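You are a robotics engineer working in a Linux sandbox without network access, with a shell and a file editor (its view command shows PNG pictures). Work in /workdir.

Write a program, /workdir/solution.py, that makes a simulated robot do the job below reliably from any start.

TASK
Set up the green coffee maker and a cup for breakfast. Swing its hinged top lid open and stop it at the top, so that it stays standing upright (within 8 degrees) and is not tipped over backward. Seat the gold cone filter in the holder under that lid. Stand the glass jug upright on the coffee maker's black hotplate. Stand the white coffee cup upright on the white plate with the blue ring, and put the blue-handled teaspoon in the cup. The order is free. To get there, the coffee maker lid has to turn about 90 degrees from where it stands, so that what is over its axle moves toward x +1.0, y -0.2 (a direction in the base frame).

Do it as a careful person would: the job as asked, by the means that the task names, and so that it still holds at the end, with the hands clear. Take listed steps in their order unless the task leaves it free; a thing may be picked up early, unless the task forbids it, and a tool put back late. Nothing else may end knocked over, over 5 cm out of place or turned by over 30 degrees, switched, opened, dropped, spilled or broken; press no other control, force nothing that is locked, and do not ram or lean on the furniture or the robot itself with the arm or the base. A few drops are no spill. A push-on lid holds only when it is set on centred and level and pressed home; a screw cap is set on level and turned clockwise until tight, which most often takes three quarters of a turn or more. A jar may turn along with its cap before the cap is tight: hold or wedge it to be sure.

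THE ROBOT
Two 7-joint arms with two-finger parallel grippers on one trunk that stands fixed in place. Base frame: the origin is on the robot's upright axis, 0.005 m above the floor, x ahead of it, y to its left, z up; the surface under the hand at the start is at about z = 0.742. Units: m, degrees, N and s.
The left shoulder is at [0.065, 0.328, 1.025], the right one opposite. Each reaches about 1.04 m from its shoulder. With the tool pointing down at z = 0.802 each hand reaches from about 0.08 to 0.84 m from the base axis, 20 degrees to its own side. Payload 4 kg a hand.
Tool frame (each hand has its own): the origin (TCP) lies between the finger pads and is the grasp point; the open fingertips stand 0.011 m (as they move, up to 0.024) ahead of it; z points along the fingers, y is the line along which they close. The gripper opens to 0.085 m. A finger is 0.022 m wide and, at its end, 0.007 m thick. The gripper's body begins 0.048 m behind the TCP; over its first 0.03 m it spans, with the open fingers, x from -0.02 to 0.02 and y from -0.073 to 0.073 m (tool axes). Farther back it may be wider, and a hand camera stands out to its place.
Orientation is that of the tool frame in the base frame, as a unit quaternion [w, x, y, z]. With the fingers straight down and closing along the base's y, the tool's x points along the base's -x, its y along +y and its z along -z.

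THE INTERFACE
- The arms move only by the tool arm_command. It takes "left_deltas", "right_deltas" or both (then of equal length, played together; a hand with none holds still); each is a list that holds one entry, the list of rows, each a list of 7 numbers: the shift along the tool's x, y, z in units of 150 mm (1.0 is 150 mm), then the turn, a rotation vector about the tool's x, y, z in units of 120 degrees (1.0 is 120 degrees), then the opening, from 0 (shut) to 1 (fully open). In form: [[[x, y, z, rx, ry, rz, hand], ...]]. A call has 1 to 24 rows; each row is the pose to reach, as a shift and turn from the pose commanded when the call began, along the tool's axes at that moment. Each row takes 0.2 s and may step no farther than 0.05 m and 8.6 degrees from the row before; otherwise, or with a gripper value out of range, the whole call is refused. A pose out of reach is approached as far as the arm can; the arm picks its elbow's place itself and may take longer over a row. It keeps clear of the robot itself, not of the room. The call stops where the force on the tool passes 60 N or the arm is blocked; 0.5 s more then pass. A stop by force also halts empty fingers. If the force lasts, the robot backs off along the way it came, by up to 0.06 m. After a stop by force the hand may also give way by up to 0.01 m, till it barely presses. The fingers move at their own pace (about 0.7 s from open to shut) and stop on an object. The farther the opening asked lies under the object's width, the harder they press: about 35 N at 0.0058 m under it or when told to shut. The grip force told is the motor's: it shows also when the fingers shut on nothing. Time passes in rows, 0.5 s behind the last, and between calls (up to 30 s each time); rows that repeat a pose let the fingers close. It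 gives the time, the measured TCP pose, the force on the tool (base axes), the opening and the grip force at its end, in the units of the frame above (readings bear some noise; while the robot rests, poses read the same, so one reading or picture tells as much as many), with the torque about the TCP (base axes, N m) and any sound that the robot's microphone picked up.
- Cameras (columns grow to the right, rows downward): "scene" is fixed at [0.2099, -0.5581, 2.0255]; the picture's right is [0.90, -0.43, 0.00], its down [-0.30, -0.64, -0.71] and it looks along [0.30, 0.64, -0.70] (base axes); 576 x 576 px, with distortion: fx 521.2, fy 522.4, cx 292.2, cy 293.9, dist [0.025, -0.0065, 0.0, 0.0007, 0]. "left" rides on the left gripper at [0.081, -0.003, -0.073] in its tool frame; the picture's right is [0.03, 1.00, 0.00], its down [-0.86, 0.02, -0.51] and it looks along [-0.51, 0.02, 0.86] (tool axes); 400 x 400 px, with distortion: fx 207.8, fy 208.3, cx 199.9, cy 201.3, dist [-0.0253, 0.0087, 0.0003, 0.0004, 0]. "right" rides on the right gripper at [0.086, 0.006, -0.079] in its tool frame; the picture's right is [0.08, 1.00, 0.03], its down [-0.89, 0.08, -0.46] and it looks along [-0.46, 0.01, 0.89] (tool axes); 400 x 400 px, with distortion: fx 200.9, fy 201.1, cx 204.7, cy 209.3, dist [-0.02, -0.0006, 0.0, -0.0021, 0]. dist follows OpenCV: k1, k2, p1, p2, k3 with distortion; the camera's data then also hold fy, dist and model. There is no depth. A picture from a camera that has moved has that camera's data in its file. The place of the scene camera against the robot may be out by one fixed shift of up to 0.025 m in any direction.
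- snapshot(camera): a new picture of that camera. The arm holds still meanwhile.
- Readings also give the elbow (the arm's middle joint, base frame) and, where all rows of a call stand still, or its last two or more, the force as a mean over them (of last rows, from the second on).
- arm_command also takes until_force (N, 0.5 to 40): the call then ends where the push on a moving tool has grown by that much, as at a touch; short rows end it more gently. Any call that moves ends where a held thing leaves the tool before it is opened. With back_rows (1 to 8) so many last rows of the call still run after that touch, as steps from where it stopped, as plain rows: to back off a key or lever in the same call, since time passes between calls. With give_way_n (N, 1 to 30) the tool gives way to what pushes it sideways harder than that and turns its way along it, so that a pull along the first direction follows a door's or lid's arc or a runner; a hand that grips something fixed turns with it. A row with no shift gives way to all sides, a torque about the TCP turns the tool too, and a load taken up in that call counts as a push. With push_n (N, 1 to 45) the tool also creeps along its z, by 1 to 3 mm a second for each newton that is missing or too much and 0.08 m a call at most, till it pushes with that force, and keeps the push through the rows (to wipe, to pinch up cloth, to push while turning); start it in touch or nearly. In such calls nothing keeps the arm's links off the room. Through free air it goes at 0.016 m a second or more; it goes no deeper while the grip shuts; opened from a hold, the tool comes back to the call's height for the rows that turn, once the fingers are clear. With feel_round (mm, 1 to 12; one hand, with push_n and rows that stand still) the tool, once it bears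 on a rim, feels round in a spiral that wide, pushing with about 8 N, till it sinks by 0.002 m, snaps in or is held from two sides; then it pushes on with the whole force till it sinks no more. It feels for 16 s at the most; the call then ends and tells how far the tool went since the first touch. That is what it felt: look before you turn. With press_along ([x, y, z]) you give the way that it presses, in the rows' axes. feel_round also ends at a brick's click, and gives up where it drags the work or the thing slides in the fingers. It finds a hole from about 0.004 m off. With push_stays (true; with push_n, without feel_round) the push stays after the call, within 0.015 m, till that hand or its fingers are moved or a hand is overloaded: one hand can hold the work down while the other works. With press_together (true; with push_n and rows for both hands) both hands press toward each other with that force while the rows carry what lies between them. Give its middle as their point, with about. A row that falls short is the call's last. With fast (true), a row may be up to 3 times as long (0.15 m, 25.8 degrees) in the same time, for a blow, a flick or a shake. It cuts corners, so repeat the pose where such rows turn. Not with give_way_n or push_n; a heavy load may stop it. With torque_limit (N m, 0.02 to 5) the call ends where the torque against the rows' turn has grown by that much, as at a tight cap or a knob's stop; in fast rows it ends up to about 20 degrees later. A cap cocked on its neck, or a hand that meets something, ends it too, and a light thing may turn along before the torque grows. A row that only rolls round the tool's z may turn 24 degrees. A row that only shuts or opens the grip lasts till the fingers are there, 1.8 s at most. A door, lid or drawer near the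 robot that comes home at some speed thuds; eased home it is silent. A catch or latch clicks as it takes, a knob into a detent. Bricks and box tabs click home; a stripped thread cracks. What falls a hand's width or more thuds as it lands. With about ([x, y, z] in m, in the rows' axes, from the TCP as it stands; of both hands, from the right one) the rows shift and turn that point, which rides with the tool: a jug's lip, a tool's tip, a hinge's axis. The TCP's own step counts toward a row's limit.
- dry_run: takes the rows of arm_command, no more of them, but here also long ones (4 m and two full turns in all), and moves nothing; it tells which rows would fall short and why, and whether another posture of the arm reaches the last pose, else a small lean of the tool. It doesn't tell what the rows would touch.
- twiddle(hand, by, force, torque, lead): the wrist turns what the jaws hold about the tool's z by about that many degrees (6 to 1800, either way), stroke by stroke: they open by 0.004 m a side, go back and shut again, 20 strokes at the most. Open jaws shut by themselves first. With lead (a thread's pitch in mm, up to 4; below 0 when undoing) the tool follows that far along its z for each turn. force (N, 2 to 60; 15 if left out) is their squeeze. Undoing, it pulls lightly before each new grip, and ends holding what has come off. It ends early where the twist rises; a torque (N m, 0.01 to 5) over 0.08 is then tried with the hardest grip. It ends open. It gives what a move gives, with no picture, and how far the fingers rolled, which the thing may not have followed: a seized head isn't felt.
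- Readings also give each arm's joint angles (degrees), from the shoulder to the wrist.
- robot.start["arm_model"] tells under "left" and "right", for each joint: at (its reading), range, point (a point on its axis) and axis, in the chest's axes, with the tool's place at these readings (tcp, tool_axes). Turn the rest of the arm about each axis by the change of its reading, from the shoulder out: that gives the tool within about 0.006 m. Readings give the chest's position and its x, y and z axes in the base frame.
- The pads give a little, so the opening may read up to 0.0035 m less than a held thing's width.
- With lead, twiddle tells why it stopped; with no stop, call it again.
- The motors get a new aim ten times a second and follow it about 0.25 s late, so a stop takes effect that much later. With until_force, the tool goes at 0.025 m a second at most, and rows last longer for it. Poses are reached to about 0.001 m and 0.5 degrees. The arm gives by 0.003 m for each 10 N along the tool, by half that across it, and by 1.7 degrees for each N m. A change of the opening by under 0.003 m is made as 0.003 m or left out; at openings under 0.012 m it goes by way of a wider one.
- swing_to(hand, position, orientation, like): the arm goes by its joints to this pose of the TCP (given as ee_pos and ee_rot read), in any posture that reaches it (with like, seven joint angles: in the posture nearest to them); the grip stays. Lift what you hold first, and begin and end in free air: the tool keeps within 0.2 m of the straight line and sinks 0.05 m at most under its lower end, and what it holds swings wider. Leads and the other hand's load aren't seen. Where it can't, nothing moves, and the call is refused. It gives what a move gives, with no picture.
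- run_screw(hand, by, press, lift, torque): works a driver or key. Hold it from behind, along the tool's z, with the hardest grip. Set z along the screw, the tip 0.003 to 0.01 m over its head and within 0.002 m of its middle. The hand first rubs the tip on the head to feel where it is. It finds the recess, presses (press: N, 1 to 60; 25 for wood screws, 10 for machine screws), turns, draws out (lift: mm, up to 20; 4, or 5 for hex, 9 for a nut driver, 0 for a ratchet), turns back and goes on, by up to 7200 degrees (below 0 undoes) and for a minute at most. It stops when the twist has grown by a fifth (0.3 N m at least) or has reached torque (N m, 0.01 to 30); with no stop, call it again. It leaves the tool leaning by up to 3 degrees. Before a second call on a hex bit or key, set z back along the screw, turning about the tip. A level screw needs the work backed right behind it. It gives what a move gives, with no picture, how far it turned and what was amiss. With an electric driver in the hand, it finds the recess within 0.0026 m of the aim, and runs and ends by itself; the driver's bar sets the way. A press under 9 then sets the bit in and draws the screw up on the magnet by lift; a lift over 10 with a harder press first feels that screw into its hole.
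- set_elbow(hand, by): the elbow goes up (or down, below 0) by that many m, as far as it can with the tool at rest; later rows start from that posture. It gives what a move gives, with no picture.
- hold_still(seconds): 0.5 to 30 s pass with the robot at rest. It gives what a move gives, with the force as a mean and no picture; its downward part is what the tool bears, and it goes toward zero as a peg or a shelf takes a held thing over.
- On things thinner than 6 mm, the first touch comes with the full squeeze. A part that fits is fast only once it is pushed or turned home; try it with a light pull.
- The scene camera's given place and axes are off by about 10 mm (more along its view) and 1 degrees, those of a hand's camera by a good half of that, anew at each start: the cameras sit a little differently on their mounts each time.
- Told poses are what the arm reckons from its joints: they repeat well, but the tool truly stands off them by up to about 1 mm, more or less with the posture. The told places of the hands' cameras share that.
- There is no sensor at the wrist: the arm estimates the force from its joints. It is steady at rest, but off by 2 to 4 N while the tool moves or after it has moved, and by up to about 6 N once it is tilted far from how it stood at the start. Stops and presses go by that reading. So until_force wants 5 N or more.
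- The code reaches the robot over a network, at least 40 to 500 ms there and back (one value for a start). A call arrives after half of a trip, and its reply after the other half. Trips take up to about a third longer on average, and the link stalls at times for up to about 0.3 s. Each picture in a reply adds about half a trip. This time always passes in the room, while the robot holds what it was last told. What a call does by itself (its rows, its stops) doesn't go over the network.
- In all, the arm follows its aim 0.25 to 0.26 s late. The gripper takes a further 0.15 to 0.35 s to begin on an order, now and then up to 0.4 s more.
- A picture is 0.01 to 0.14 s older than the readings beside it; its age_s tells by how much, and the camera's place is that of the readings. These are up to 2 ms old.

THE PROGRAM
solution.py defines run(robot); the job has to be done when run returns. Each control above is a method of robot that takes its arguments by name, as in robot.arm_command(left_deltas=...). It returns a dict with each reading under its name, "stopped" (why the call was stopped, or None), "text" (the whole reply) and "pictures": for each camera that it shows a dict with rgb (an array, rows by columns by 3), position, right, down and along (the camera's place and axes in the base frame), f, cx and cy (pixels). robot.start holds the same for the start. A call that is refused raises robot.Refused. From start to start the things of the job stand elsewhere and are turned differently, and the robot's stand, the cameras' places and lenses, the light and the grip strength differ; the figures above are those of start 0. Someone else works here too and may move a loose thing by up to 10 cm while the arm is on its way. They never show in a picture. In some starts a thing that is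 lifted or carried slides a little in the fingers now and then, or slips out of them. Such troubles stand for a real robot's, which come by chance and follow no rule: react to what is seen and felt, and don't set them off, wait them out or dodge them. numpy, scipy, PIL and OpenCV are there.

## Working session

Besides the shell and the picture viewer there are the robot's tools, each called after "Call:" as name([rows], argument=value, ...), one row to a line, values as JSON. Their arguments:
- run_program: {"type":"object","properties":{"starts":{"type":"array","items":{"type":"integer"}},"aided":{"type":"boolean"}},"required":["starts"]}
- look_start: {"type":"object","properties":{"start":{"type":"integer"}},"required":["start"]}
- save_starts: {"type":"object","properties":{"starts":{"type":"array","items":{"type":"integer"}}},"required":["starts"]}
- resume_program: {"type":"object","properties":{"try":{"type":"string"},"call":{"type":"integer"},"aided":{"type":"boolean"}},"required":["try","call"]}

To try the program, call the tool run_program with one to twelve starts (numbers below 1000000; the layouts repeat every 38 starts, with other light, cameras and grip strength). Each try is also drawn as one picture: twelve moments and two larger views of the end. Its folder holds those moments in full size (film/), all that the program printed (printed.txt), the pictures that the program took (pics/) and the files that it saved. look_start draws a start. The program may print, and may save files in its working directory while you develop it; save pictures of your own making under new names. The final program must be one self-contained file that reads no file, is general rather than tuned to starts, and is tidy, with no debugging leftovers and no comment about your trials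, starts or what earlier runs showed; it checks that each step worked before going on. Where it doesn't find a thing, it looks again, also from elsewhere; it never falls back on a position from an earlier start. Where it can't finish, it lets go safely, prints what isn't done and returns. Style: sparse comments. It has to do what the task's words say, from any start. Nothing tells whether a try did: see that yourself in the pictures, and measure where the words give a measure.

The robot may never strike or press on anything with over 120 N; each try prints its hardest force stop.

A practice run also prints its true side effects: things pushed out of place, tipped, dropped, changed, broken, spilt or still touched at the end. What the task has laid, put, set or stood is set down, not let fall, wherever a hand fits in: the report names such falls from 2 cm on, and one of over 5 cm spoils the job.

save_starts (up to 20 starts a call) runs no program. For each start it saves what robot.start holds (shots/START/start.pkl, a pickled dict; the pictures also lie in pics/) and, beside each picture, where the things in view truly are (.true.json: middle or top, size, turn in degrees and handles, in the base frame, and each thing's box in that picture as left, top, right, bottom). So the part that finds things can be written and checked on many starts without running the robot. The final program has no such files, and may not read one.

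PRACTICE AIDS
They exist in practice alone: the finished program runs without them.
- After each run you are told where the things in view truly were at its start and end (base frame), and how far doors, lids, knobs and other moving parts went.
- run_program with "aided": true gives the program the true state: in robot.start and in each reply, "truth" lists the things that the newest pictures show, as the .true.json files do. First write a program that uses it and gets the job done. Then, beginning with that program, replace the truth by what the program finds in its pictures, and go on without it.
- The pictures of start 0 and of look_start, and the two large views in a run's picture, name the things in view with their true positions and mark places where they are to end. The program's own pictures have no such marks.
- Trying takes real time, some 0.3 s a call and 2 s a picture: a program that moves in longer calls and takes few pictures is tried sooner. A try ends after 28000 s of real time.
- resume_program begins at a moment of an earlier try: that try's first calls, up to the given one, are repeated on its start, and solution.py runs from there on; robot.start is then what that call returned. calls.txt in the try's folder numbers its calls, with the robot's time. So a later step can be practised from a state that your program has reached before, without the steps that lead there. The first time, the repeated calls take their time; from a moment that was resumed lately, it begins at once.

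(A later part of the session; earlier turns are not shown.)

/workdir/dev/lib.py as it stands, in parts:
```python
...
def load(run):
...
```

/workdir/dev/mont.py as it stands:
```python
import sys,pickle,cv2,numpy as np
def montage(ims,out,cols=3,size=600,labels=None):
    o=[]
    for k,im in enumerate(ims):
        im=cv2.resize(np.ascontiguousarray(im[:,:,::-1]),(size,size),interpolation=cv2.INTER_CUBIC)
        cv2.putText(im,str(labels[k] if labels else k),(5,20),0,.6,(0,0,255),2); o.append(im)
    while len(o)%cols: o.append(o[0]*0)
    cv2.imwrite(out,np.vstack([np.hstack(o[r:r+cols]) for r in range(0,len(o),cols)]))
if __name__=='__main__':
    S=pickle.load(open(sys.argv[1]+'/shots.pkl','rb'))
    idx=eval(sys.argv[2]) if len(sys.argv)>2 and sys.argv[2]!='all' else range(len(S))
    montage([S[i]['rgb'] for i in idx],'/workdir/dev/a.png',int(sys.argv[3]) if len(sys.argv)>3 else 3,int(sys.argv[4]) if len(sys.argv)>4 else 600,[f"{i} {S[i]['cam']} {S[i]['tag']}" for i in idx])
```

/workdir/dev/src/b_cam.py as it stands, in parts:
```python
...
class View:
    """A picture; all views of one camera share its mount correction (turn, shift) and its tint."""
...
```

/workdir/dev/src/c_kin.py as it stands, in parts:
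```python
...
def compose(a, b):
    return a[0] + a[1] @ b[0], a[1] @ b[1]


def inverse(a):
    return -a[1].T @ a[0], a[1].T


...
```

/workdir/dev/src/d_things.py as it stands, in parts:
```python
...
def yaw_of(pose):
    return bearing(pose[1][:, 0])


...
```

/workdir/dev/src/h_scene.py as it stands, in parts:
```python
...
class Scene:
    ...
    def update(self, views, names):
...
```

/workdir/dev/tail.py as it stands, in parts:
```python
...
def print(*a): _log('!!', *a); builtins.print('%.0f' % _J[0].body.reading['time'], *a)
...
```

Call:
run_program(starts=[10,3,27,35,12,13,16,20], aided=true)

```text
start 10: the program ran to its end; ended at 308 s after 185 calls; force stops 0; side effects: none; picture: runs/013_start10/film.png
truly, at the start (base frame, m): coffee maker lid middle [0.653, 0.064, 1.213], turned to -0.0 degrees (shut 0.0, open 100.0); coffee filter middle [0.395, -0.165, 0.954], turned -108.0 degrees; coffee jug middle [0.425, 0.21, 0.97], turned 11.0 degrees; coffee maker hotplate top [0.604, 0.069, 0.93], turned -96.0 degrees; coffee cup middle [0.635, -0.125, 0.927], turned 178.0 degrees; side plate middle [0.413, 0.007, 0.91], turned -90.0 degrees; teaspoon middle [0.635, -0.211, 0.904], turned -159.0 degrees; coffee cup1 top [0.649, -0.125, 0.904], turned 178.0 degrees; hob plus key middle [0.363, 0.398, 0.872], slid to -0.0 (shut 0.0, open 0.002); hob minus key middle [0.365, 0.448, 0.872], slid to -0.0 (shut 0.0, open 0.002); small front ring key middle [0.368, 0.537, 0.872], slid to -0.0 (shut 0.0, open 0.002); large back ring key middle [0.37, 0.599, 0.872], slid to -0.0 (shut 0.0, open 0.002); oven temperature dial middle [0.297, 0.436, 0.768], turned to 0.0 degrees (shut 0.0, open 300.0); coffee maker switch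 middle [0.519, 0.025, 0.916], turned to -10.0 degrees (shut -10.0, open 10.0); tap spout middle [0.701, -0.543, 0.993], turned to 0.0 degrees (shut -20.0, open 75.0); small back ring key middle [0.372, 0.66, 0.872], slid to -0.0 (shut 0.0, open 0.002)
truly, at the end (base frame, m): coffee maker lid middle [0.784, 0.05, 1.344], turned to 89.6 degrees (shut 0.0, open 100.0); coffee filter middle [0.601, 0.07, 1.146], turned -135.0 degrees; coffee jug middle [0.594, 0.091, 1.0], turned 114.0 degrees; coffee maker hotplate top [0.604, 0.069, 0.93], turned -96.0 degrees; coffee cup middle [0.398, 0.008, 0.935], turned 176.0 degrees; side plate middle [0.413, 0.007, 0.91], turned -90.0 degrees; teaspoon middle [0.439, 0.014, 0.964], turned -166.0 degrees; coffee cup1 top [0.411, 0.007, 0.912], turned 176.0 degrees; hob plus key middle [0.363, 0.398, 0.872], slid to -0.0 (shut 0.0, open 0.002); hob minus key middle [0.365, 0.448, 0.872], slid to -0.0 (shut 0.0, open 0.002); small front ring key middle [0.368, 0.537, 0.872], slid to -0.0 (shut 0.0, open 0.002)
truly, parts that move: coffee maker lid turns from 0 (shut) to 100 (open) degrees: -0 at the start, -0 to 89.6 on the way, 89.6 at the end; hob plus key slides from 0 (shut) to 2 (open) mm: -0 at the start, -0 to -0 on the way, -0 at the end; hob minus key slides from 0 (shut) to 2 (open) mm: -0 at the start, -0 to -0 on the way, -0 at the end; small front ring key slides from 0 (shut) to 2 (open) mm: -0 at the start, -0 to -0 on the way, -0 at the end; large back ring key slides from 0 (shut) to 2 (open) mm: -0 at the start, -0 to -0 on the way, -0 at the end; oven temperature dial turns from 0 (shut) to 300 (open) degrees: 0 at the start, 0 to 0 on the way, 0 at the end; coffee maker switch turns from -10 (shut) to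 10 (open) degrees: -10 at the start, -10 to -10 on the way, -10 at the end; tap spout turns from -20 (shut) to 75 (open) degrees: 0 at the start, 0 to 0 on the way, 0 at the end
307 All done.

start 3: the program ran to its end; ended at 291 s after 183 calls; force stops 0; side effects: none; picture: runs/013_start3/film.png
truly, at the start (base frame, m): coffee maker lid middle [0.71, 0.128, 1.211], turned to -0.0 degrees (shut 0.0, open 100.0); coffee filter middle [0.454, -0.135, 0.952], turned -86.0 degrees; coffee jug middle [0.426, 0.259, 0.968], turned 18.0 degrees; coffee maker hotplate top [0.661, 0.13, 0.928], turned -93.0 degrees; coffee cup middle [0.673, -0.113, 0.927], turned -75.0 degrees; side plate middle [0.452, 0.071, 0.909], turned -97.0 degrees; teaspoon middle [0.773, -0.112, 0.902], turned -70.0 degrees; coffee cup1 top [0.669, -0.099, 0.902], turned -75.0 degrees; hob plus key middle [0.405, 0.448, 0.87], slid to -0.0 (shut 0.0, open 0.002); hob minus key middle [0.404, 0.498, 0.87], slid to -0.0 (shut 0.0, open 0.002); small front ring key middle [0.403, 0.587, 0.87], slid to -0.0 (shut 0.0, open 0.002); coffee maker switch middle [0.578, 0.083, 0.914], turned to -10.0 degrees (shut -10.0, open 10.0); oven temperature dial middle [0.337, 0.483, 0.766], turned to 0.0 degrees (shut 0.0, open 300.0); large back ring key middle [0.402, 0.649, 0.87], slid to -0.0 (shut 0.0, open 0.002); coffee maker middle [0.709, 0.127, 1.051], turned -93.0 degrees
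truly, at the end (base frame, m): coffee maker lid middle [0.842, 0.12, 1.342], turned to 89.8 degrees (shut 0.0, open 100.0); coffee filter middle [0.659, 0.132, 1.144], turned -45.0 degrees; coffee jug middle [0.642, 0.149, 0.998], turned 133.0 degrees; coffee maker hotplate top [0.661, 0.13, 0.928], turned -93.0 degrees; coffee cup middle [0.455, 0.058, 0.936], turned -76.0 degrees; side plate middle [0.452, 0.071, 0.909], turned -97.0 degrees; teaspoon middle [0.773, -0.112, 0.902], turned -70.0 degrees; coffee cup1 top [0.452, 0.072, 0.911], turned -76.0 degrees; hob plus key middle [0.405, 0.448, 0.87], slid to -0.0 (shut 0.0, open 0.002); hob minus key middle [0.404, 0.498, 0.87], slid to -0.0 (shut 0.0, open 0.002)
truly, parts that move: coffee maker lid turns from 0 (shut) to 100 (open) degrees: -0 at the start, -0 to 89.8 on the way, 89.8 at the end; hob plus key slides from 0 (shut) to 2 (open) mm: -0 at the start, -0 to -0 on the way, -0 at the end; hob minus key slides from 0 (shut) to 2 (open) mm: -0 at the start, -0 to -0 on the way, -0 at the end; small front ring key slides from 0 (shut) to 2 (open) mm: -0 at the start, -0 to -0 on the way, -0 at the end; coffee maker switch turns from -10 (shut) to 10 (open) degrees: -10 at the start, -10 to -10 on the way, -10 at the end; oven temperature dial turns from 0 (shut) to 300 (open) degrees: 0 at the start, 0 to 0 on the way, 0 at the end; large back ring key slides from 0 (shut) to 2 (open) mm: -0 at the start, -0 to -0 on the way, -0 at the end; tap spout turns from -20 (shut) to 75 (open) degrees: 0 at the start, 0 to 0 on the way, 0 at the end
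271 spoon: no hand can take it from where it is
271 spoon: no hand can take it from where it is
271 spoon: no hand can take it from where it is
271 spoon: no hand can take it from where it is
271 spoon: no hand can take it from where it is
271 spoon: no hand can take it from where it is
271 spoon: no hand can take it from where it is
271 spoon: no hand can take it from where it is
271 spoon: no hand can take it from where it is
271 Not done: the spoon is to be in the cup

start 27: the program ran to its end; ended at 398 s after 210 calls; force stops 0; side effects: none; picture: runs/013_start27/film.png
truly, at the start (base frame, m): coffee maker lid middle [0.68, 0.09, 1.205], turned to -0.0 degrees (shut 0.0, open 100.0); coffee filter middle [0.413, -0.124, 0.945], turned -107.0 degrees; coffee jug middle [0.454, 0.258, 0.961], turned 101.0 degrees; coffee maker hotplate top [0.632, 0.098, 0.921], turned -100.0 degrees; coffee cup middle [0.709, -0.062, 0.919], turned 90.0 degrees; side plate middle [0.402, 0.062, 0.902], turned -85.0 degrees; teaspoon middle [0.612, -0.178, 0.895], turned 176.0 degrees; coffee cup1 top [0.709, -0.075, 0.895], turned 90.0 degrees; hob plus key middle [0.416, 0.444, 0.863], slid to -0.0 (shut 0.0, open 0.002); hob minus key middle [0.421, 0.494, 0.863], slid to -0.0 (shut 0.0, open 0.002); small front ring key middle [0.431, 0.582, 0.863], slid to -0.0 (shut 0.0, open 0.002); tap spout middle [0.682, -0.519, 0.984], turned to 0.0 degrees (shut -20.0, open 75.0); coffee maker switch middle [0.544, 0.061, 0.907], turned to -10.0 degrees (shut -10.0, open 10.0); oven temperature dial middle [0.353, 0.487, 0.759], turned to 0.0 degrees (shut 0.0, open 300.0); large back ring key middle [0.438, 0.644, 0.863], slid to -0.0 (shut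 0.0, open 0.002); washing-up liquid cap middle [0.756, -0.167, 1.073], turned -51.0 degrees
truly, at the end (base frame, m): coffee maker lid middle [0.81, 0.066, 1.335], turned to 89.5 degrees (shut 0.0, open 100.0); coffee filter middle [0.632, 0.099, 1.137], turned -105.0 degrees; coffee jug middle [0.617, 0.118, 0.991], turned 125.0 degrees; coffee maker hotplate top [0.632, 0.098, 0.921], turned -100.0 degrees; coffee cup middle [0.402, 0.075, 0.927], turned 89.0 degrees; side plate middle [0.402, 0.062, 0.902], turned -85.0 degrees; teaspoon middle [0.431, 0.063, 0.957], turned 178.0 degrees; coffee cup1 top [0.402, 0.061, 0.904], turned 89.0 degrees; hob plus key middle [0.416, 0.444, 0.863], slid to -0.0 (shut 0.0, open 0.002); hob minus key middle [0.421, 0.494, 0.863], slid to -0.0 (shut 0.0, open 0.002)
truly, parts that move: coffee maker lid turns from 0 (shut) to 100 (open) degrees: -0 at the start, -0 to 89.5 on the way, 89.5 at the end; hob plus key slides from 0 (shut) to 2 (open) mm: -0 at the start, -0 to -0 on the way, -0 at the end; hob minus key slides from 0 (shut) to 2 (open) mm: -0 at the start, -0 to -0 on the way, -0 at the end; small front ring key slides from 0 (shut) to 2 (open) mm: -0 at the start, -0 to -0 on the way, -0 at the end; tap spout turns from -20 (shut) to 75 (open) degrees: 0 at the start, 0 to 0 on the way, 0 at the end; coffee maker switch turns from -10 (shut) to 10 (open) degrees: -10 at the start, -10 to -10 on the way, -10 at the end; oven temperature dial turns from 0 (shut) to 300 (open) degrees: 0 at the start, 0 to 0 on the way, 0 at the end; large back ring key slides from 0 (shut) to 2 (open) mm: -0 at the start, -0 to -0 on the way, -0 at the end
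86 jug: it has slipped out of the fingers
396 All done.

start 35: the program ran to its end; ended at 336 s after 193 calls; force stops 0; side effects: none; picture: runs/013_start35/film.png
truly, at the start (base frame, m): coffee maker lid middle [0.712, 0.168, 1.223], turned to -0.0 degrees (shut 0.0, open 100.0); coffee filter middle [0.504, -0.075, 0.964], turned -83.0 degrees; coffee jug middle [0.464, 0.298, 0.979], turned 157.0 degrees; coffee maker hotplate top [0.663, 0.167, 0.94], turned -90.0 degrees; coffee cup middle [0.645, 0.001, 0.936], turned 24.0 degrees; side plate middle [0.452, 0.104, 0.92], turned -76.0 degrees; teaspoon middle [0.761, -0.067, 0.913], turned -95.0 degrees; coffee cup1 top [0.633, -0.004, 0.913], turned 24.0 degrees; hob plus key middle [0.388, 0.468, 0.882], slid to -0.0 (shut 0.0, open 0.002); hob minus key middle [0.384, 0.518, 0.882], slid to -0.0 (shut 0.0, open 0.002); coffee maker switch middle [0.583, 0.115, 0.925], turned to -10.0 degrees (shut -10.0, open 10.0); small front ring key middle [0.378, 0.607, 0.882], slid to -0.0 (shut 0.0, open 0.002); oven temperature dial middle [0.318, 0.499, 0.778], turned to 0.0 degrees (shut 0.0, open 300.0); large back ring key middle [0.373, 0.669, 0.882], slid to -0.0 (shut 0.0, open 0.002); coffee maker middle [0.712, 0.168, 1.062], turned -90.0 degrees
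truly, at the end (base frame, m): coffee maker lid middle [0.845, 0.168, 1.354], turned to 89.7 degrees (shut 0.0, open 100.0); coffee filter middle [0.662, 0.168, 1.156], turned -29.0 degrees; filter holder top [0.659, 0.167, 1.102], turned -90.0 degrees; coffee jug middle [0.643, 0.184, 1.009], turned 137.0 degrees; coffee maker hotplate top [0.663, 0.167, 0.94], turned -90.0 degrees; coffee cup middle [0.465, 0.11, 0.943], turned 26.0 degrees; side plate middle [0.452, 0.104, 0.92], turned -76.0 degrees; teaspoon middle [0.457, 0.132, 0.971], turned -102.0 degrees; coffee cup1 top [0.453, 0.105, 0.921], turned 26.0 degrees; hob plus key middle [0.388, 0.468, 0.882], slid to -0.0 (shut 0.0, open 0.002); hob minus key middle [0.384, 0.518, 0.882], slid to -0.0 (shut 0.0, open 0.002); small front ring key middle [0.378, 0.607, 0.882], slid to -0.0 (shut 0.0, open 0.002)
truly, parts that move: coffee maker lid turns from 0 (shut) to 100 (open) degrees: -0 at the start, -0 to 89.7 on the way, 89.7 at the end; hob plus key slides from 0 (shut) to 2 (open) mm: -0 at the start, -0 to -0 on the way, -0 at the end; hob minus key slides from 0 (shut) to 2 (open) mm: -0 at the start, -0 to -0 on the way, -0 at the end; coffee maker switch turns from -10 (shut) to 10 (open) degrees: -10 at the start, -10 to -10 on the way, -10 at the end; small front ring key slides from 0 (shut) to 2 (open) mm: -0 at the start, -0 to -0 on the way, -0 at the end; oven temperature dial turns from 0 (shut) to 300 (open) degrees: 0 at the start, 0 to 0 on the way, 0 at the end; large back ring key slides from 0 (shut) to 2 (open) mm: -0 at the start, -0 to -0 on the way, -0 at the end; tap spout turns from -20 (shut) to 75 (open) degrees: 0 at the start, 0 to 0 on the way, 0 at the end
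335 All done.

start 12: the program ran to its end; ended at 293 s after 173 calls; force stops 0; side effects: none; picture: runs/013_start12/film.png
truly, at the start (base frame, m): coffee maker lid middle [0.659, 0.107, 1.219], turned to -0.0 degrees (shut 0.0, open 100.0); coffee filter middle [0.481, -0.122, 0.959], turned -76.0 degrees; coffee jug middle [0.357, 0.276, 0.975], turned 103.0 degrees; coffee maker hotplate top [0.61, 0.111, 0.935], turned -95.0 degrees; coffee cup middle [0.621, -0.051, 0.932], turned -85.0 degrees; side plate middle [0.4, 0.055, 0.916], turned -94.0 degrees; teaspoon middle [0.613, -0.172, 0.909], turned -14.0 degrees; coffee cup1 top [0.62, -0.038, 0.909], turned -85.0 degrees; hob plus key middle [0.362, 0.435, 0.878], slid to -0.0 (shut 0.0, open 0.002); hob minus key middle [0.363, 0.485, 0.878], slid to -0.0 (shut 0.0, open 0.002); small front ring key middle [0.364, 0.574, 0.878], slid to -0.0 (shut 0.0, open 0.002); coffee maker switch middle [0.526, 0.066, 0.921], turned to -10.0 degrees (shut -10.0, open 10.0); oven temperature dial middle [0.295, 0.472, 0.774], turned to 0.0 degrees (shut 0.0, open 300.0); large back ring key middle [0.365, 0.636, 0.878], slid to -0.0 (shut 0.0, open 0.002); tap spout middle [0.719, -0.499, 0.998], turned to 0.0 degrees (shut -20.0, open 75.0); coffee maker middle [0.658, 0.107, 1.058], turned -95.0 degrees
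truly, at the end (base frame, m): coffee maker lid middle [0.79, 0.096, 1.349], turned to 89.6 degrees (shut 0.0, open 100.0); coffee filter middle [0.609, 0.112, 1.151], turned -45.0 degrees; coffee jug middle [0.598, 0.133, 1.005], turned 116.0 degrees; coffee maker hotplate top [0.61, 0.111, 0.935], turned -95.0 degrees; coffee cup middle [0.399, 0.041, 0.94], turned -90.0 degrees; side plate middle [0.4, 0.055, 0.916], turned -94.0 degrees; teaspoon middle [0.374, 0.068, 0.969], turned -36.0 degrees; coffee cup1 top [0.399, 0.054, 0.917], turned -90.0 degrees; hob plus key middle [0.362, 0.435, 0.878], slid to -0.0 (shut 0.0, open 0.002); hob minus key middle [0.363, 0.485, 0.878], slid to -0.0 (shut 0.0, open 0.002)
truly, parts that move: coffee maker lid turns from 0 (shut) to 100 (open) degrees: -0 at the start, -0 to 89.6 on the way, 89.6 at the end; hob plus key slides from 0 (shut) to 2 (open) mm: -0 at the start, -0 to -0 on the way, -0 at the end; hob minus key slides from 0 (shut) to 2 (open) mm: -0 at the start, -0 to -0 on the way, -0 at the end; small front ring key slides from 0 (shut) to 2 (open) mm: -0 at the start, -0 to -0 on the way, -0 at the end; coffee maker switch turns from -10 (shut) to 10 (open) degrees: -10 at the start, -10 to -10 on the way, -10 at the end; oven temperature dial turns from 0 (shut) to 300 (open) degrees: 0 at the start, 0 to 0 on the way, 0 at the end; large back ring key slides from 0 (shut) to 2 (open) mm: -0 at the start, -0 to -0 on the way, -0 at the end; tap spout turns from -20 (shut) to 75 (open) degrees: 0 at the start, 0 to 0 on the way, 0 at the end
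242 spoon: the spoon has been moved
293 All done.

start 13: the program ran to its end; ended at 326 s after 183 calls; force stops 0; side effects: none; picture: runs/013_start13/film.png
truly, at the start (base frame, m): coffee maker lid middle [0.662, 0.059, 1.218], turned to -0.0 degrees (shut 0.0, open 100.0); coffee filter middle [0.393, -0.144, 0.958], turned -98.0 degrees; coffee jug middle [0.443, 0.199, 0.974], turned -7.0 degrees; coffee maker hotplate top [0.613, 0.067, 0.934], turned -100.0 degrees; coffee cup middle [0.581, -0.118, 0.934], turned -15.0 degrees; side plate middle [0.395, 0.031, 0.916], turned -83.0 degrees; teaspoon middle [0.556, -0.201, 0.909], turned 7.0 degrees; coffee cup1 top [0.567, -0.114, 0.909], turned -15.0 degrees; hob plus key middle [0.393, 0.41, 0.876], slid to -0.0 (shut 0.0, open 0.002); hob minus key middle [0.398, 0.459, 0.876], slid to -0.0 (shut 0.0, open 0.002); small front ring key middle [0.406, 0.548, 0.876], slid to -0.0 (shut 0.0, open 0.002); large back ring key middle [0.412, 0.61, 0.876], slid to -0.0 (shut 0.0, open 0.002); oven temperature dial middle [0.329, 0.452, 0.772], turned to 0.0 degrees (shut 0.0, open 300.0); tap spout middle [0.672, -0.55, 0.997], turned to 0.0 degrees (shut -20.0, open 75.0); coffee maker switch middle [0.526, 0.028, 0.92], turned to -10.0 degrees (shut -10.0, open 10.0); small back ring key middle [0.418, 0.671, 0.876], slid to -0.0 (shut 0.0, open 0.002)
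truly, at the end (base frame, m): coffee maker lid middle [0.793, 0.037, 1.348], turned to 90.1 degrees (shut 0.0, open 100.0); coffee filter middle [0.614, 0.066, 1.15], turned -135.0 degrees; coffee jug middle [0.599, 0.086, 1.004], turned 126.0 degrees; coffee maker hotplate top [0.613, 0.067, 0.934], turned -100.0 degrees; coffee cup middle [0.41, 0.027, 0.943], turned -17.0 degrees; side plate middle [0.395, 0.031, 0.916], turned -83.0 degrees; teaspoon middle [0.369, 0.048, 0.975], turned -35.0 degrees; coffee cup1 top [0.396, 0.031, 0.918], turned -17.0 degrees; hob plus key middle [0.393, 0.41, 0.876], slid to -0.0 (shut 0.0, open 0.002); hob minus key middle [0.398, 0.459, 0.876], slid to -0.0 (shut 0.0, open 0.002)
truly, parts that move: coffee maker lid turns from 0 (shut) to 100 (open) degrees: -0 at the start, -0 to 90.1 on the way, 90.1 at the end; hob plus key slides from 0 (shut) to 2 (open) mm: -0 at the start, -0 to -0 on the way, -0 at the end; hob minus key slides from 0 (shut) to 2 (open) mm: -0 at the start, -0 to -0 on the way, -0 at the end; small front ring key slides from 0 (shut) to 2 (open) mm: -0 at the start, -0 to -0 on the way, -0 at the end; large back ring key slides from 0 (shut) to 2 (open) mm: -0 at the start, -0 to -0 on the way, -0 at the end; oven temperature dial turns from 0 (shut) to 300 (open) degrees: 0 at the start, 0 to 0 on the way, 0 at the end; tap spout turns from -20 (shut) to 75 (open) degrees: 0 at the start, 0 to 0 on the way, 0 at the end; coffee maker switch turns from -10 (shut) to 10 (open) degrees: -10 at the start, -10 to -10 on the way, -10 at the end
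325 All done.

start 16: the program ran to its end; ended at 342 s after 194 calls; force stops 0; side effects: none; picture: runs/013_start16/film.png
truly, at the start (base frame, m): coffee maker lid middle [0.673, 0.03, 1.215], turned to -0.0 degrees (shut 0.0, open 100.0); coffee filter middle [0.393, -0.217, 0.956], turned -86.0 degrees; coffee jug middle [0.423, 0.152, 0.972], turned 9.0 degrees; coffee maker hotplate top [0.624, 0.032, 0.932], turned -92.0 degrees; coffee cup middle [0.694, -0.167, 0.928], turned 54.0 degrees; side plate middle [0.418, -0.025, 0.912], turned -78.0 degrees; teaspoon middle [0.572, -0.258, 0.906], turned 172.0 degrees; coffee cup1 top [0.686, -0.178, 0.906], turned 54.0 degrees; hob plus key middle [0.362, 0.344, 0.874], slid to -0.0 (shut 0.0, open 0.002); hob minus key middle [0.36, 0.393, 0.874], slid to -0.0 (shut 0.0, open 0.002); small front ring key middle [0.357, 0.482, 0.874], slid to -0.0 (shut 0.0, open 0.002); large back ring key middle [0.355, 0.544, 0.874], slid to -0.0 (shut 0.0, open 0.002); oven temperature dial middle [0.293, 0.377, 0.77], turned to 0.0 degrees (shut 0.0, open 300.0); small back ring key middle [0.353, 0.606, 0.874], slid to -0.0 (shut 0.0, open 0.002); coffee maker switch middle [0.542, -0.017, 0.918], turned to -10.0 degrees (shut -10.0, open 10.0); large front ring key middle [0.351, 0.668, 0.874], slid to -0.0 (shut 0.0, open 0.002)
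truly, at the end (base frame, m): coffee maker lid middle [0.805, 0.025, 1.346], turned to 89.5 degrees (shut 0.0, open 100.0); coffee filter middle [0.624, 0.033, 1.148], turned -45.0 degrees; coffee jug middle [0.618, 0.055, 1.002], turned 103.0 degrees; coffee maker hotplate top [0.624, 0.032, 0.932], turned -92.0 degrees; coffee cup middle [0.422, -0.013, 0.936], turned 67.0 degrees; side plate middle [0.418, -0.025, 0.912], turned -78.0 degrees; teaspoon middle [0.445, -0.025, 0.964], turned -169.0 degrees; coffee cup1 top [0.417, -0.025, 0.914], turned 67.0 degrees; hob plus key middle [0.362, 0.344, 0.874], slid to -0.0 (shut 0.0, open 0.002); hob minus key middle [0.36, 0.393, 0.874], slid to -0.0 (shut 0.0, open 0.002)
truly, parts that move: coffee maker lid turns from 0 (shut) to 100 (open) degrees: -0 at the start, -0 to 89.5 on the way, 89.5 at the end; hob plus key slides from 0 (shut) to 2 (open) mm: -0 at the start, -0 to -0 on the way, -0 at the end; hob minus key slides from 0 (shut) to 2 (open) mm: -0 at the start, -0 to -0 on the way, -0 at the end; small front ring key slides from 0 (shut) to 2 (open) mm: -0 at the start, -0 to -0 on the way, -0 at the end; large back ring key slides from 0 (shut) to 2 (open) mm: -0 at the start, -0 to -0 on the way, -0 at the end; oven temperature dial turns from 0 (shut) to 300 (open) degrees: 0 at the start, 0 to 0 on the way, 0 at the end; small back ring key slides from 0 (shut) to 2 (open) mm: -0 at the start, -0 to -0 on the way, -0 at the end; coffee maker switch turns from -10 (shut) to 10 (open) degrees: -10 at the start, -10 to -10 on the way, -10 at the end
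248 cup: the cup has been moved
341 All done.

start 20: the program ran to its end; ended at 332 s after 208 calls; force stops 0; side effects: none; picture: runs/013_start20/film.png
truly, at the start (base frame, m): coffee maker lid middle [0.673, 0.197, 1.21], turned to -0.0 degrees (shut 0.0, open 100.0); coffee filter middle [0.463, -0.075, 0.951], turned 20.0 degrees; coffee jug middle [0.405, 0.347, 0.967], turned 21.0 degrees; coffee maker hotplate top [0.624, 0.195, 0.927], turned -88.0 degrees; coffee cup middle [0.641, 0.024, 0.925], turned 29.0 degrees; side plate middle [0.405, 0.088, 0.908], turned 175.0 degrees; teaspoon middle [0.688, -0.064, 0.901], turned -13.0 degrees; coffee cup1 top [0.629, 0.017, 0.901], turned 29.0 degrees; hob plus key middle [0.34, 0.487, 0.869], slid to -0.0 (shut 0.0, open 0.002); hob minus key middle [0.334, 0.537, 0.869], slid to -0.0 (shut 0.0, open 0.002); coffee maker switch middle [0.546, 0.14, 0.913], turned to -10.0 degrees (shut -10.0, open 10.0); coffee maker middle [0.673, 0.196, 1.05], turned -88.0 degrees; small front ring key middle [0.325, 0.625, 0.869], slid to -0.0 (shut 0.0, open 0.002); oven temperature dial middle [0.269, 0.516, 0.765], turned to 0.0 degrees (shut 0.0, open 300.0); utensil drawer middle [0.55, 0.132, 0.77], slid to 0.0 (shut 0.0, open 0.384)
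truly, at the end (base frame, m): coffee maker lid middle [0.805, 0.201, 1.341], turned to 89.5 degrees (shut 0.0, open 100.0); coffee filter middle [0.623, 0.193, 1.143], turned 15.0 degrees; filter holder top [0.62, 0.194, 1.089], turned -88.0 degrees; coffee jug middle [0.61, 0.215, 0.997], turned 122.0 degrees; coffee maker hotplate top [0.624, 0.195, 0.927], turned -88.0 degrees; coffee cup middle [0.417, 0.095, 0.933], turned 31.0 degrees; side plate middle [0.405, 0.088, 0.908], turned 175.0 degrees; teaspoon middle [0.38, 0.104, 0.963], turned -27.0 degrees; coffee cup1 top [0.405, 0.088, 0.91], turned 31.0 degrees; hob plus key middle [0.34, 0.487, 0.869], slid to -0.0 (shut 0.0, open 0.002); hob minus key middle [0.334, 0.537, 0.869], slid to -0.0 (shut 0.0, open 0.002)
truly, parts that move: coffee maker lid turns from 0 (shut) to 100 (open) degrees: -0 at the start, -0 to 89.5 on the way, 89.5 at the end; hob plus key slides from 0 (shut) to 2 (open) mm: -0 at the start, -0 to -0 on the way, -0 at the end; hob minus key slides from 0 (shut) to 2 (open) mm: -0 at the start, -0 to -0 on the way, -0 at the end; coffee maker switch turns from -10 (shut) to 10 (open) degrees: -10 at the start, -10 to -10 on the way, -10 at the end; small front ring key slides from 0 (shut) to 2 (open) mm: -0 at the start, -0 to -0 on the way, -0 at the end; oven temperature dial turns from 0 (shut) to 300 (open) degrees: 0 at the start, 0 to 0 on the way, 0 at the end; utensil drawer slides from 0 (shut) to 384 (open) mm: 0 at the start, 0 to 0 on the way, 0 at the end; large back ring key slides from 0 (shut) to 2 (open) mm: -0 at the start, -0 to -0 on the way, -0 at the end
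186 filter: the filter has been moved
332 All done.
```

```bash
cd /workdir/runs && sed -n '/plan jug (/,/^ *2[0-9][0-9]\./p' 013_start27/log.txt | cut -c1-150 | grep -v -E " grip" | head -52; grep -h -E "swing|REFUSED" 013_*/log.txt | cut -c1-120; grep -h -o -E "\['[a-z, ]+'\]$" 013_*/log.txt | sort | uniq -c; grep -h "?" 013_*/log.txt | cut -c1-150
```

```text
  50.8 plan jug ('left', np.float64(0.5), [-67.0, 36.0, -31.0, 101.0, -41.0, 85.0, 133.0]) 0.0s
  70.7 see 11-13 mak 0.63 e2 pla 0.87 e1 jug 0.85 e2 fil 0.66 e2 cup 0.61 e3 spo 0.70 e2 0.4s
  74.6  move l [0.4364, 0.3393, 1.0305] off 0.4 F [-0.6, 3.0, -2.1] w 0.0504 7  
  74.6 see 14-14 jug 0.88 e2 0.0s
  76.8  move l [0.4415, 0.3172, 1.0209] off 0.3 F [0.5, 2.5, -2.3] w 0.0504 7  
  76.8 see 15-15 jug 0.84 e2 0.0s
  80.8  move l [0.4402, 0.3167, 1.0326] off 0.9 F [0.3, 2.0, -6.6] w 0.022   
  82.4  move l [0.4181, 0.2815, 1.0331] off 0.7 F [1.4, 1.5, -6.1] w 0.022   
  83.8  move l [0.4177, 0.2808, 1.0626] off 1.0 F [0.2, 1.3, -4.2] w 0.0   the held thing left the tool; the comma 
  86.1 !! jug: it has slipped out of the fingers
  87.9  move l [0.3824, 0.3301, 1.0861] off 0.8 F [1.2, 0.9, -2.8] w 0.0497   
  91.2    TRUE coffee jug [0.425, 0.284, 0.965] 133.0 34 0.853
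  91.2 see 16-18 mak 0.65 e2 pla 0.88 e1 jug 0.83 e2 t35 fil 0.69 e2 cup 0.69 e3 spo 0.78 e2 0.9s
  91.2 plan jug ('left', 0.1, [-37.0, 9.0, 24.0, 123.0, -46.0, 83.0, 130.0]) 0.2s
  91.2 plan jug ('left', np.float64(0.4), [-72.0, 27.0, -20.0, 116.0, -48.0, 84.0, 142.0]) 0.0s
  98.0 see 19-21 mak 0.60 e2 pla 0.81 e1 jug 0.86 e1 t34 fil 0.71 e2 cup 0.65 e3 spo 0.75 e2 0.3s
 102.0  move l [0.3647, 0.365, 1.0092] off 0.5 F [0.2, 2.2, -1.2] w 0.0497 7  
 102.0 see 22-22 jug 0.93 e1 t34 0.0s
 104.4  move l [0.3758, 0.3486, 0.9924] off 0.2 F [1.1, 1.8, -1.1] w 0.0497 7  
 104.4 see 23-23 jug 0.97 e2 t35 0.0s
 108.3  move l [0.3752, 0.3476, 1.0135] off 1.2 F [0.9, 1.4, -4.4] w 0.0216   
 110.3  move l [0.4109, 0.3025, 1.0721] off 1.5 F [0.8, 1.3, -4.4] w 0.0216   
 111.3  move l [0.4116, 0.3123, 1.0608] off 0.6 F [0.9, 0.7, -3.5] w 0.0216   
 112.7  move l [0.4139, 0.3223, 1.0424] off 0.5 F [0.1, 0.1, -3.0] w 0.0216   
 112.7    TRUE coffee jug [0.437, 0.276, 0.973] 115.0 1 0.901
 112.7 see 24-26 mak 0.65 e2 pla 0.63 e2 fil 0.70 e1 cup 0.64 e3 spo 0.72 e2 0.3s
 112.7 held jug sup 0.97 mm 1.1 deg 0.7 e 2 > 2
 115.2  move l [0.415, 0.3219, 1.0432] off 1.0 F [-0.6, 0.3, -3.2] w 0.0216   
 117.0  move l [0.4142, 0.3222, 1.031] off 0.6 F [0.2, 1.0, -1.2] w 0.0216 6  
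 118.5  move l [0.4137, 0.3226, 1.029] off 4.6 F [1.1, 1.2, -2.9] w 0.0216 6  the force on the tool changed by as muc 
 122.4  move l [0.4072, 0.3368, 1.0922] off 0.5 F [0.7, 1.2, -0.9] w 0.0504   
 125.2    TRUE coffee jug [0.437, 0.275, 0.961] 115.0 0 0.891
 125.2 see 27-29 mak 0.66 e2 pla 0.89 e1 jug 0.86 e2 fil 0.69 e2 cup 0.70 e3 spo 0.76 e2 0.4s
 125.2 plan jug ('left', np.float64(0.4), [-72.0, 26.0, -19.0, 117.0, -49.0, 84.0, 143.0]) 0.0s
 136.0 see 30-32 mak 0.61 e2 pla 0.88 e1 jug 0.87 e2 fil 0.66 e2 cup 0.61 e3 spo 0.73 e2 0.4s
 140.0  move l [0.4003, 0.3498, 1.0301] off 0.9 F [-0.3, 1.8, -2.2] w 0.05 7  
 140.0 see 33-33 jug 0.87 e2 0.0s
 142.2  move l [0.4105, 0.3306, 1.0215] off 0.7 F [0.6, 2.9, -4.2] w 0.0504 7  
 142.2 see 34-34 jug 0.84 e2 0.0s
 145.8  move l [0.4098, 0.3291, 1.033] off 0.7 F [1.1, 1.0, -6.4] w 0.022   
 147.2  move l [0.4173, 0.282, 1.0344] off 0.9 F [0.6, 2.0, -6.1] w 0.022   
 148.3  move l [0.4179, 0.2828, 1.0629] off 0.8 F [1.0, 1.3, -5.9] w 0.022   
 149.7  move l [0.4623, 0.2505, 1.0615] off 1.2 F [1.1, 2.7, -6.0] w 0.022   
 149.7    TRUE coffee jug [0.498, 0.201, 1.002] 125.0 0 0.932
 149.7 see 35-37 mak 0.59 e2 pla 0.86 e1 fil 0.68 e2 cup 0.63 e3 spo 0.75 e2 0.3s
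 149.7 held jug sup 0.73 mm 0.4 deg 0.2 e 1 > 1
 152.3  move l [0.4625, 0.251, 1.0635] off 0.9 F [1.0, 2.7, -6.1] w 0.022   
 159.9  move l [0.5815, 0.168, 1.063] off 0.5 F [1.2, 1.2, -5.8] w 0.022 8  
 161.4  move l [0.5812, 0.1685, 1.0516] off 0.6 F [1.4, 0.2, -4.0] w 0.022 6  
 162.9  move l [0.5813, 0.1682, 1.0513] off 5.7 F [1.4, -0.2, -1.7] w 0.022 6  the force on the tool changed by as muc 
 167.0  move l [0.5469, 0.2178, 1.0759] off 0.1 F [0.8, 0.9, -3.0] w 0.0504   
 170.3    TRUE coffee jug [0.617, 0.118, 0.991] 125.0 0 0.921
 262.2  swing l True [-21.   7.  10.   0. -19. -10.  24.] None
  46.4  swing r True [-18.   8.   9.   0. -19.  -8.  22.] None
 228.2  swing l True [-21.   7.  10.   0. -19. -10.  25.] None
  47.1  swing r True [-15.   7.   8.   0. -16.  -7.  19.] None
 198.9  swing l True [-21.   7.  10.   0. -19. -10.  24.] None
 285.9  swing l True [-21.   7.  11.   0. -20. -10.  25.] None
 345.8  swing l True [ -37.   12.   18.    1.  146.  150. -136.] None
 303.2 see 57-59 mak 0.51 e2 pla 0.74 e1 jug 0.58 e2 fil 0.55 e2 cup 0.70 e3 spo? 0.07 e2 1.2s
 301.1 see 65-67 mak 0.61 e2 pla 0.75 e1 jug 0.63 e5 fil 0.74 e2 cup? 0.31 e2 0.9s
```

```bash
cd /workdir/dev && cat >> lib.py <<'E'
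def load2(run):
    """views of a run of the full program, with the final camera corrections"""
    V=[]
    for s in pickle.load(open('/workdir/runs/'+run+'/shots.pkl','rb')):
        v=View.__new__(View); vars(v).update(s); v.rgb=v.rgb.astype(np.float32); v.maps=None; V.append(v)
    return V
E
python - <<'E'
from lib import *
V=load2('013_start3'); th=V[-1].things; m=th['maker']
print({n:(np.round(compose(inverse(m.pose),th[n].pose)[0][:2],3).tolist(),round(yaw_of(th[n].pose))) for n in('spoon','roll','bottle')})
E
python mont.py /workdir/runs/013_start3 "[8,9,10]" 3 480
```

```text
{'spoon': ([0.123, -0.236], -70), 'roll': ([0.177, -0.168], 0), 'bottle': ([0.202, -0.267], 0)}
```

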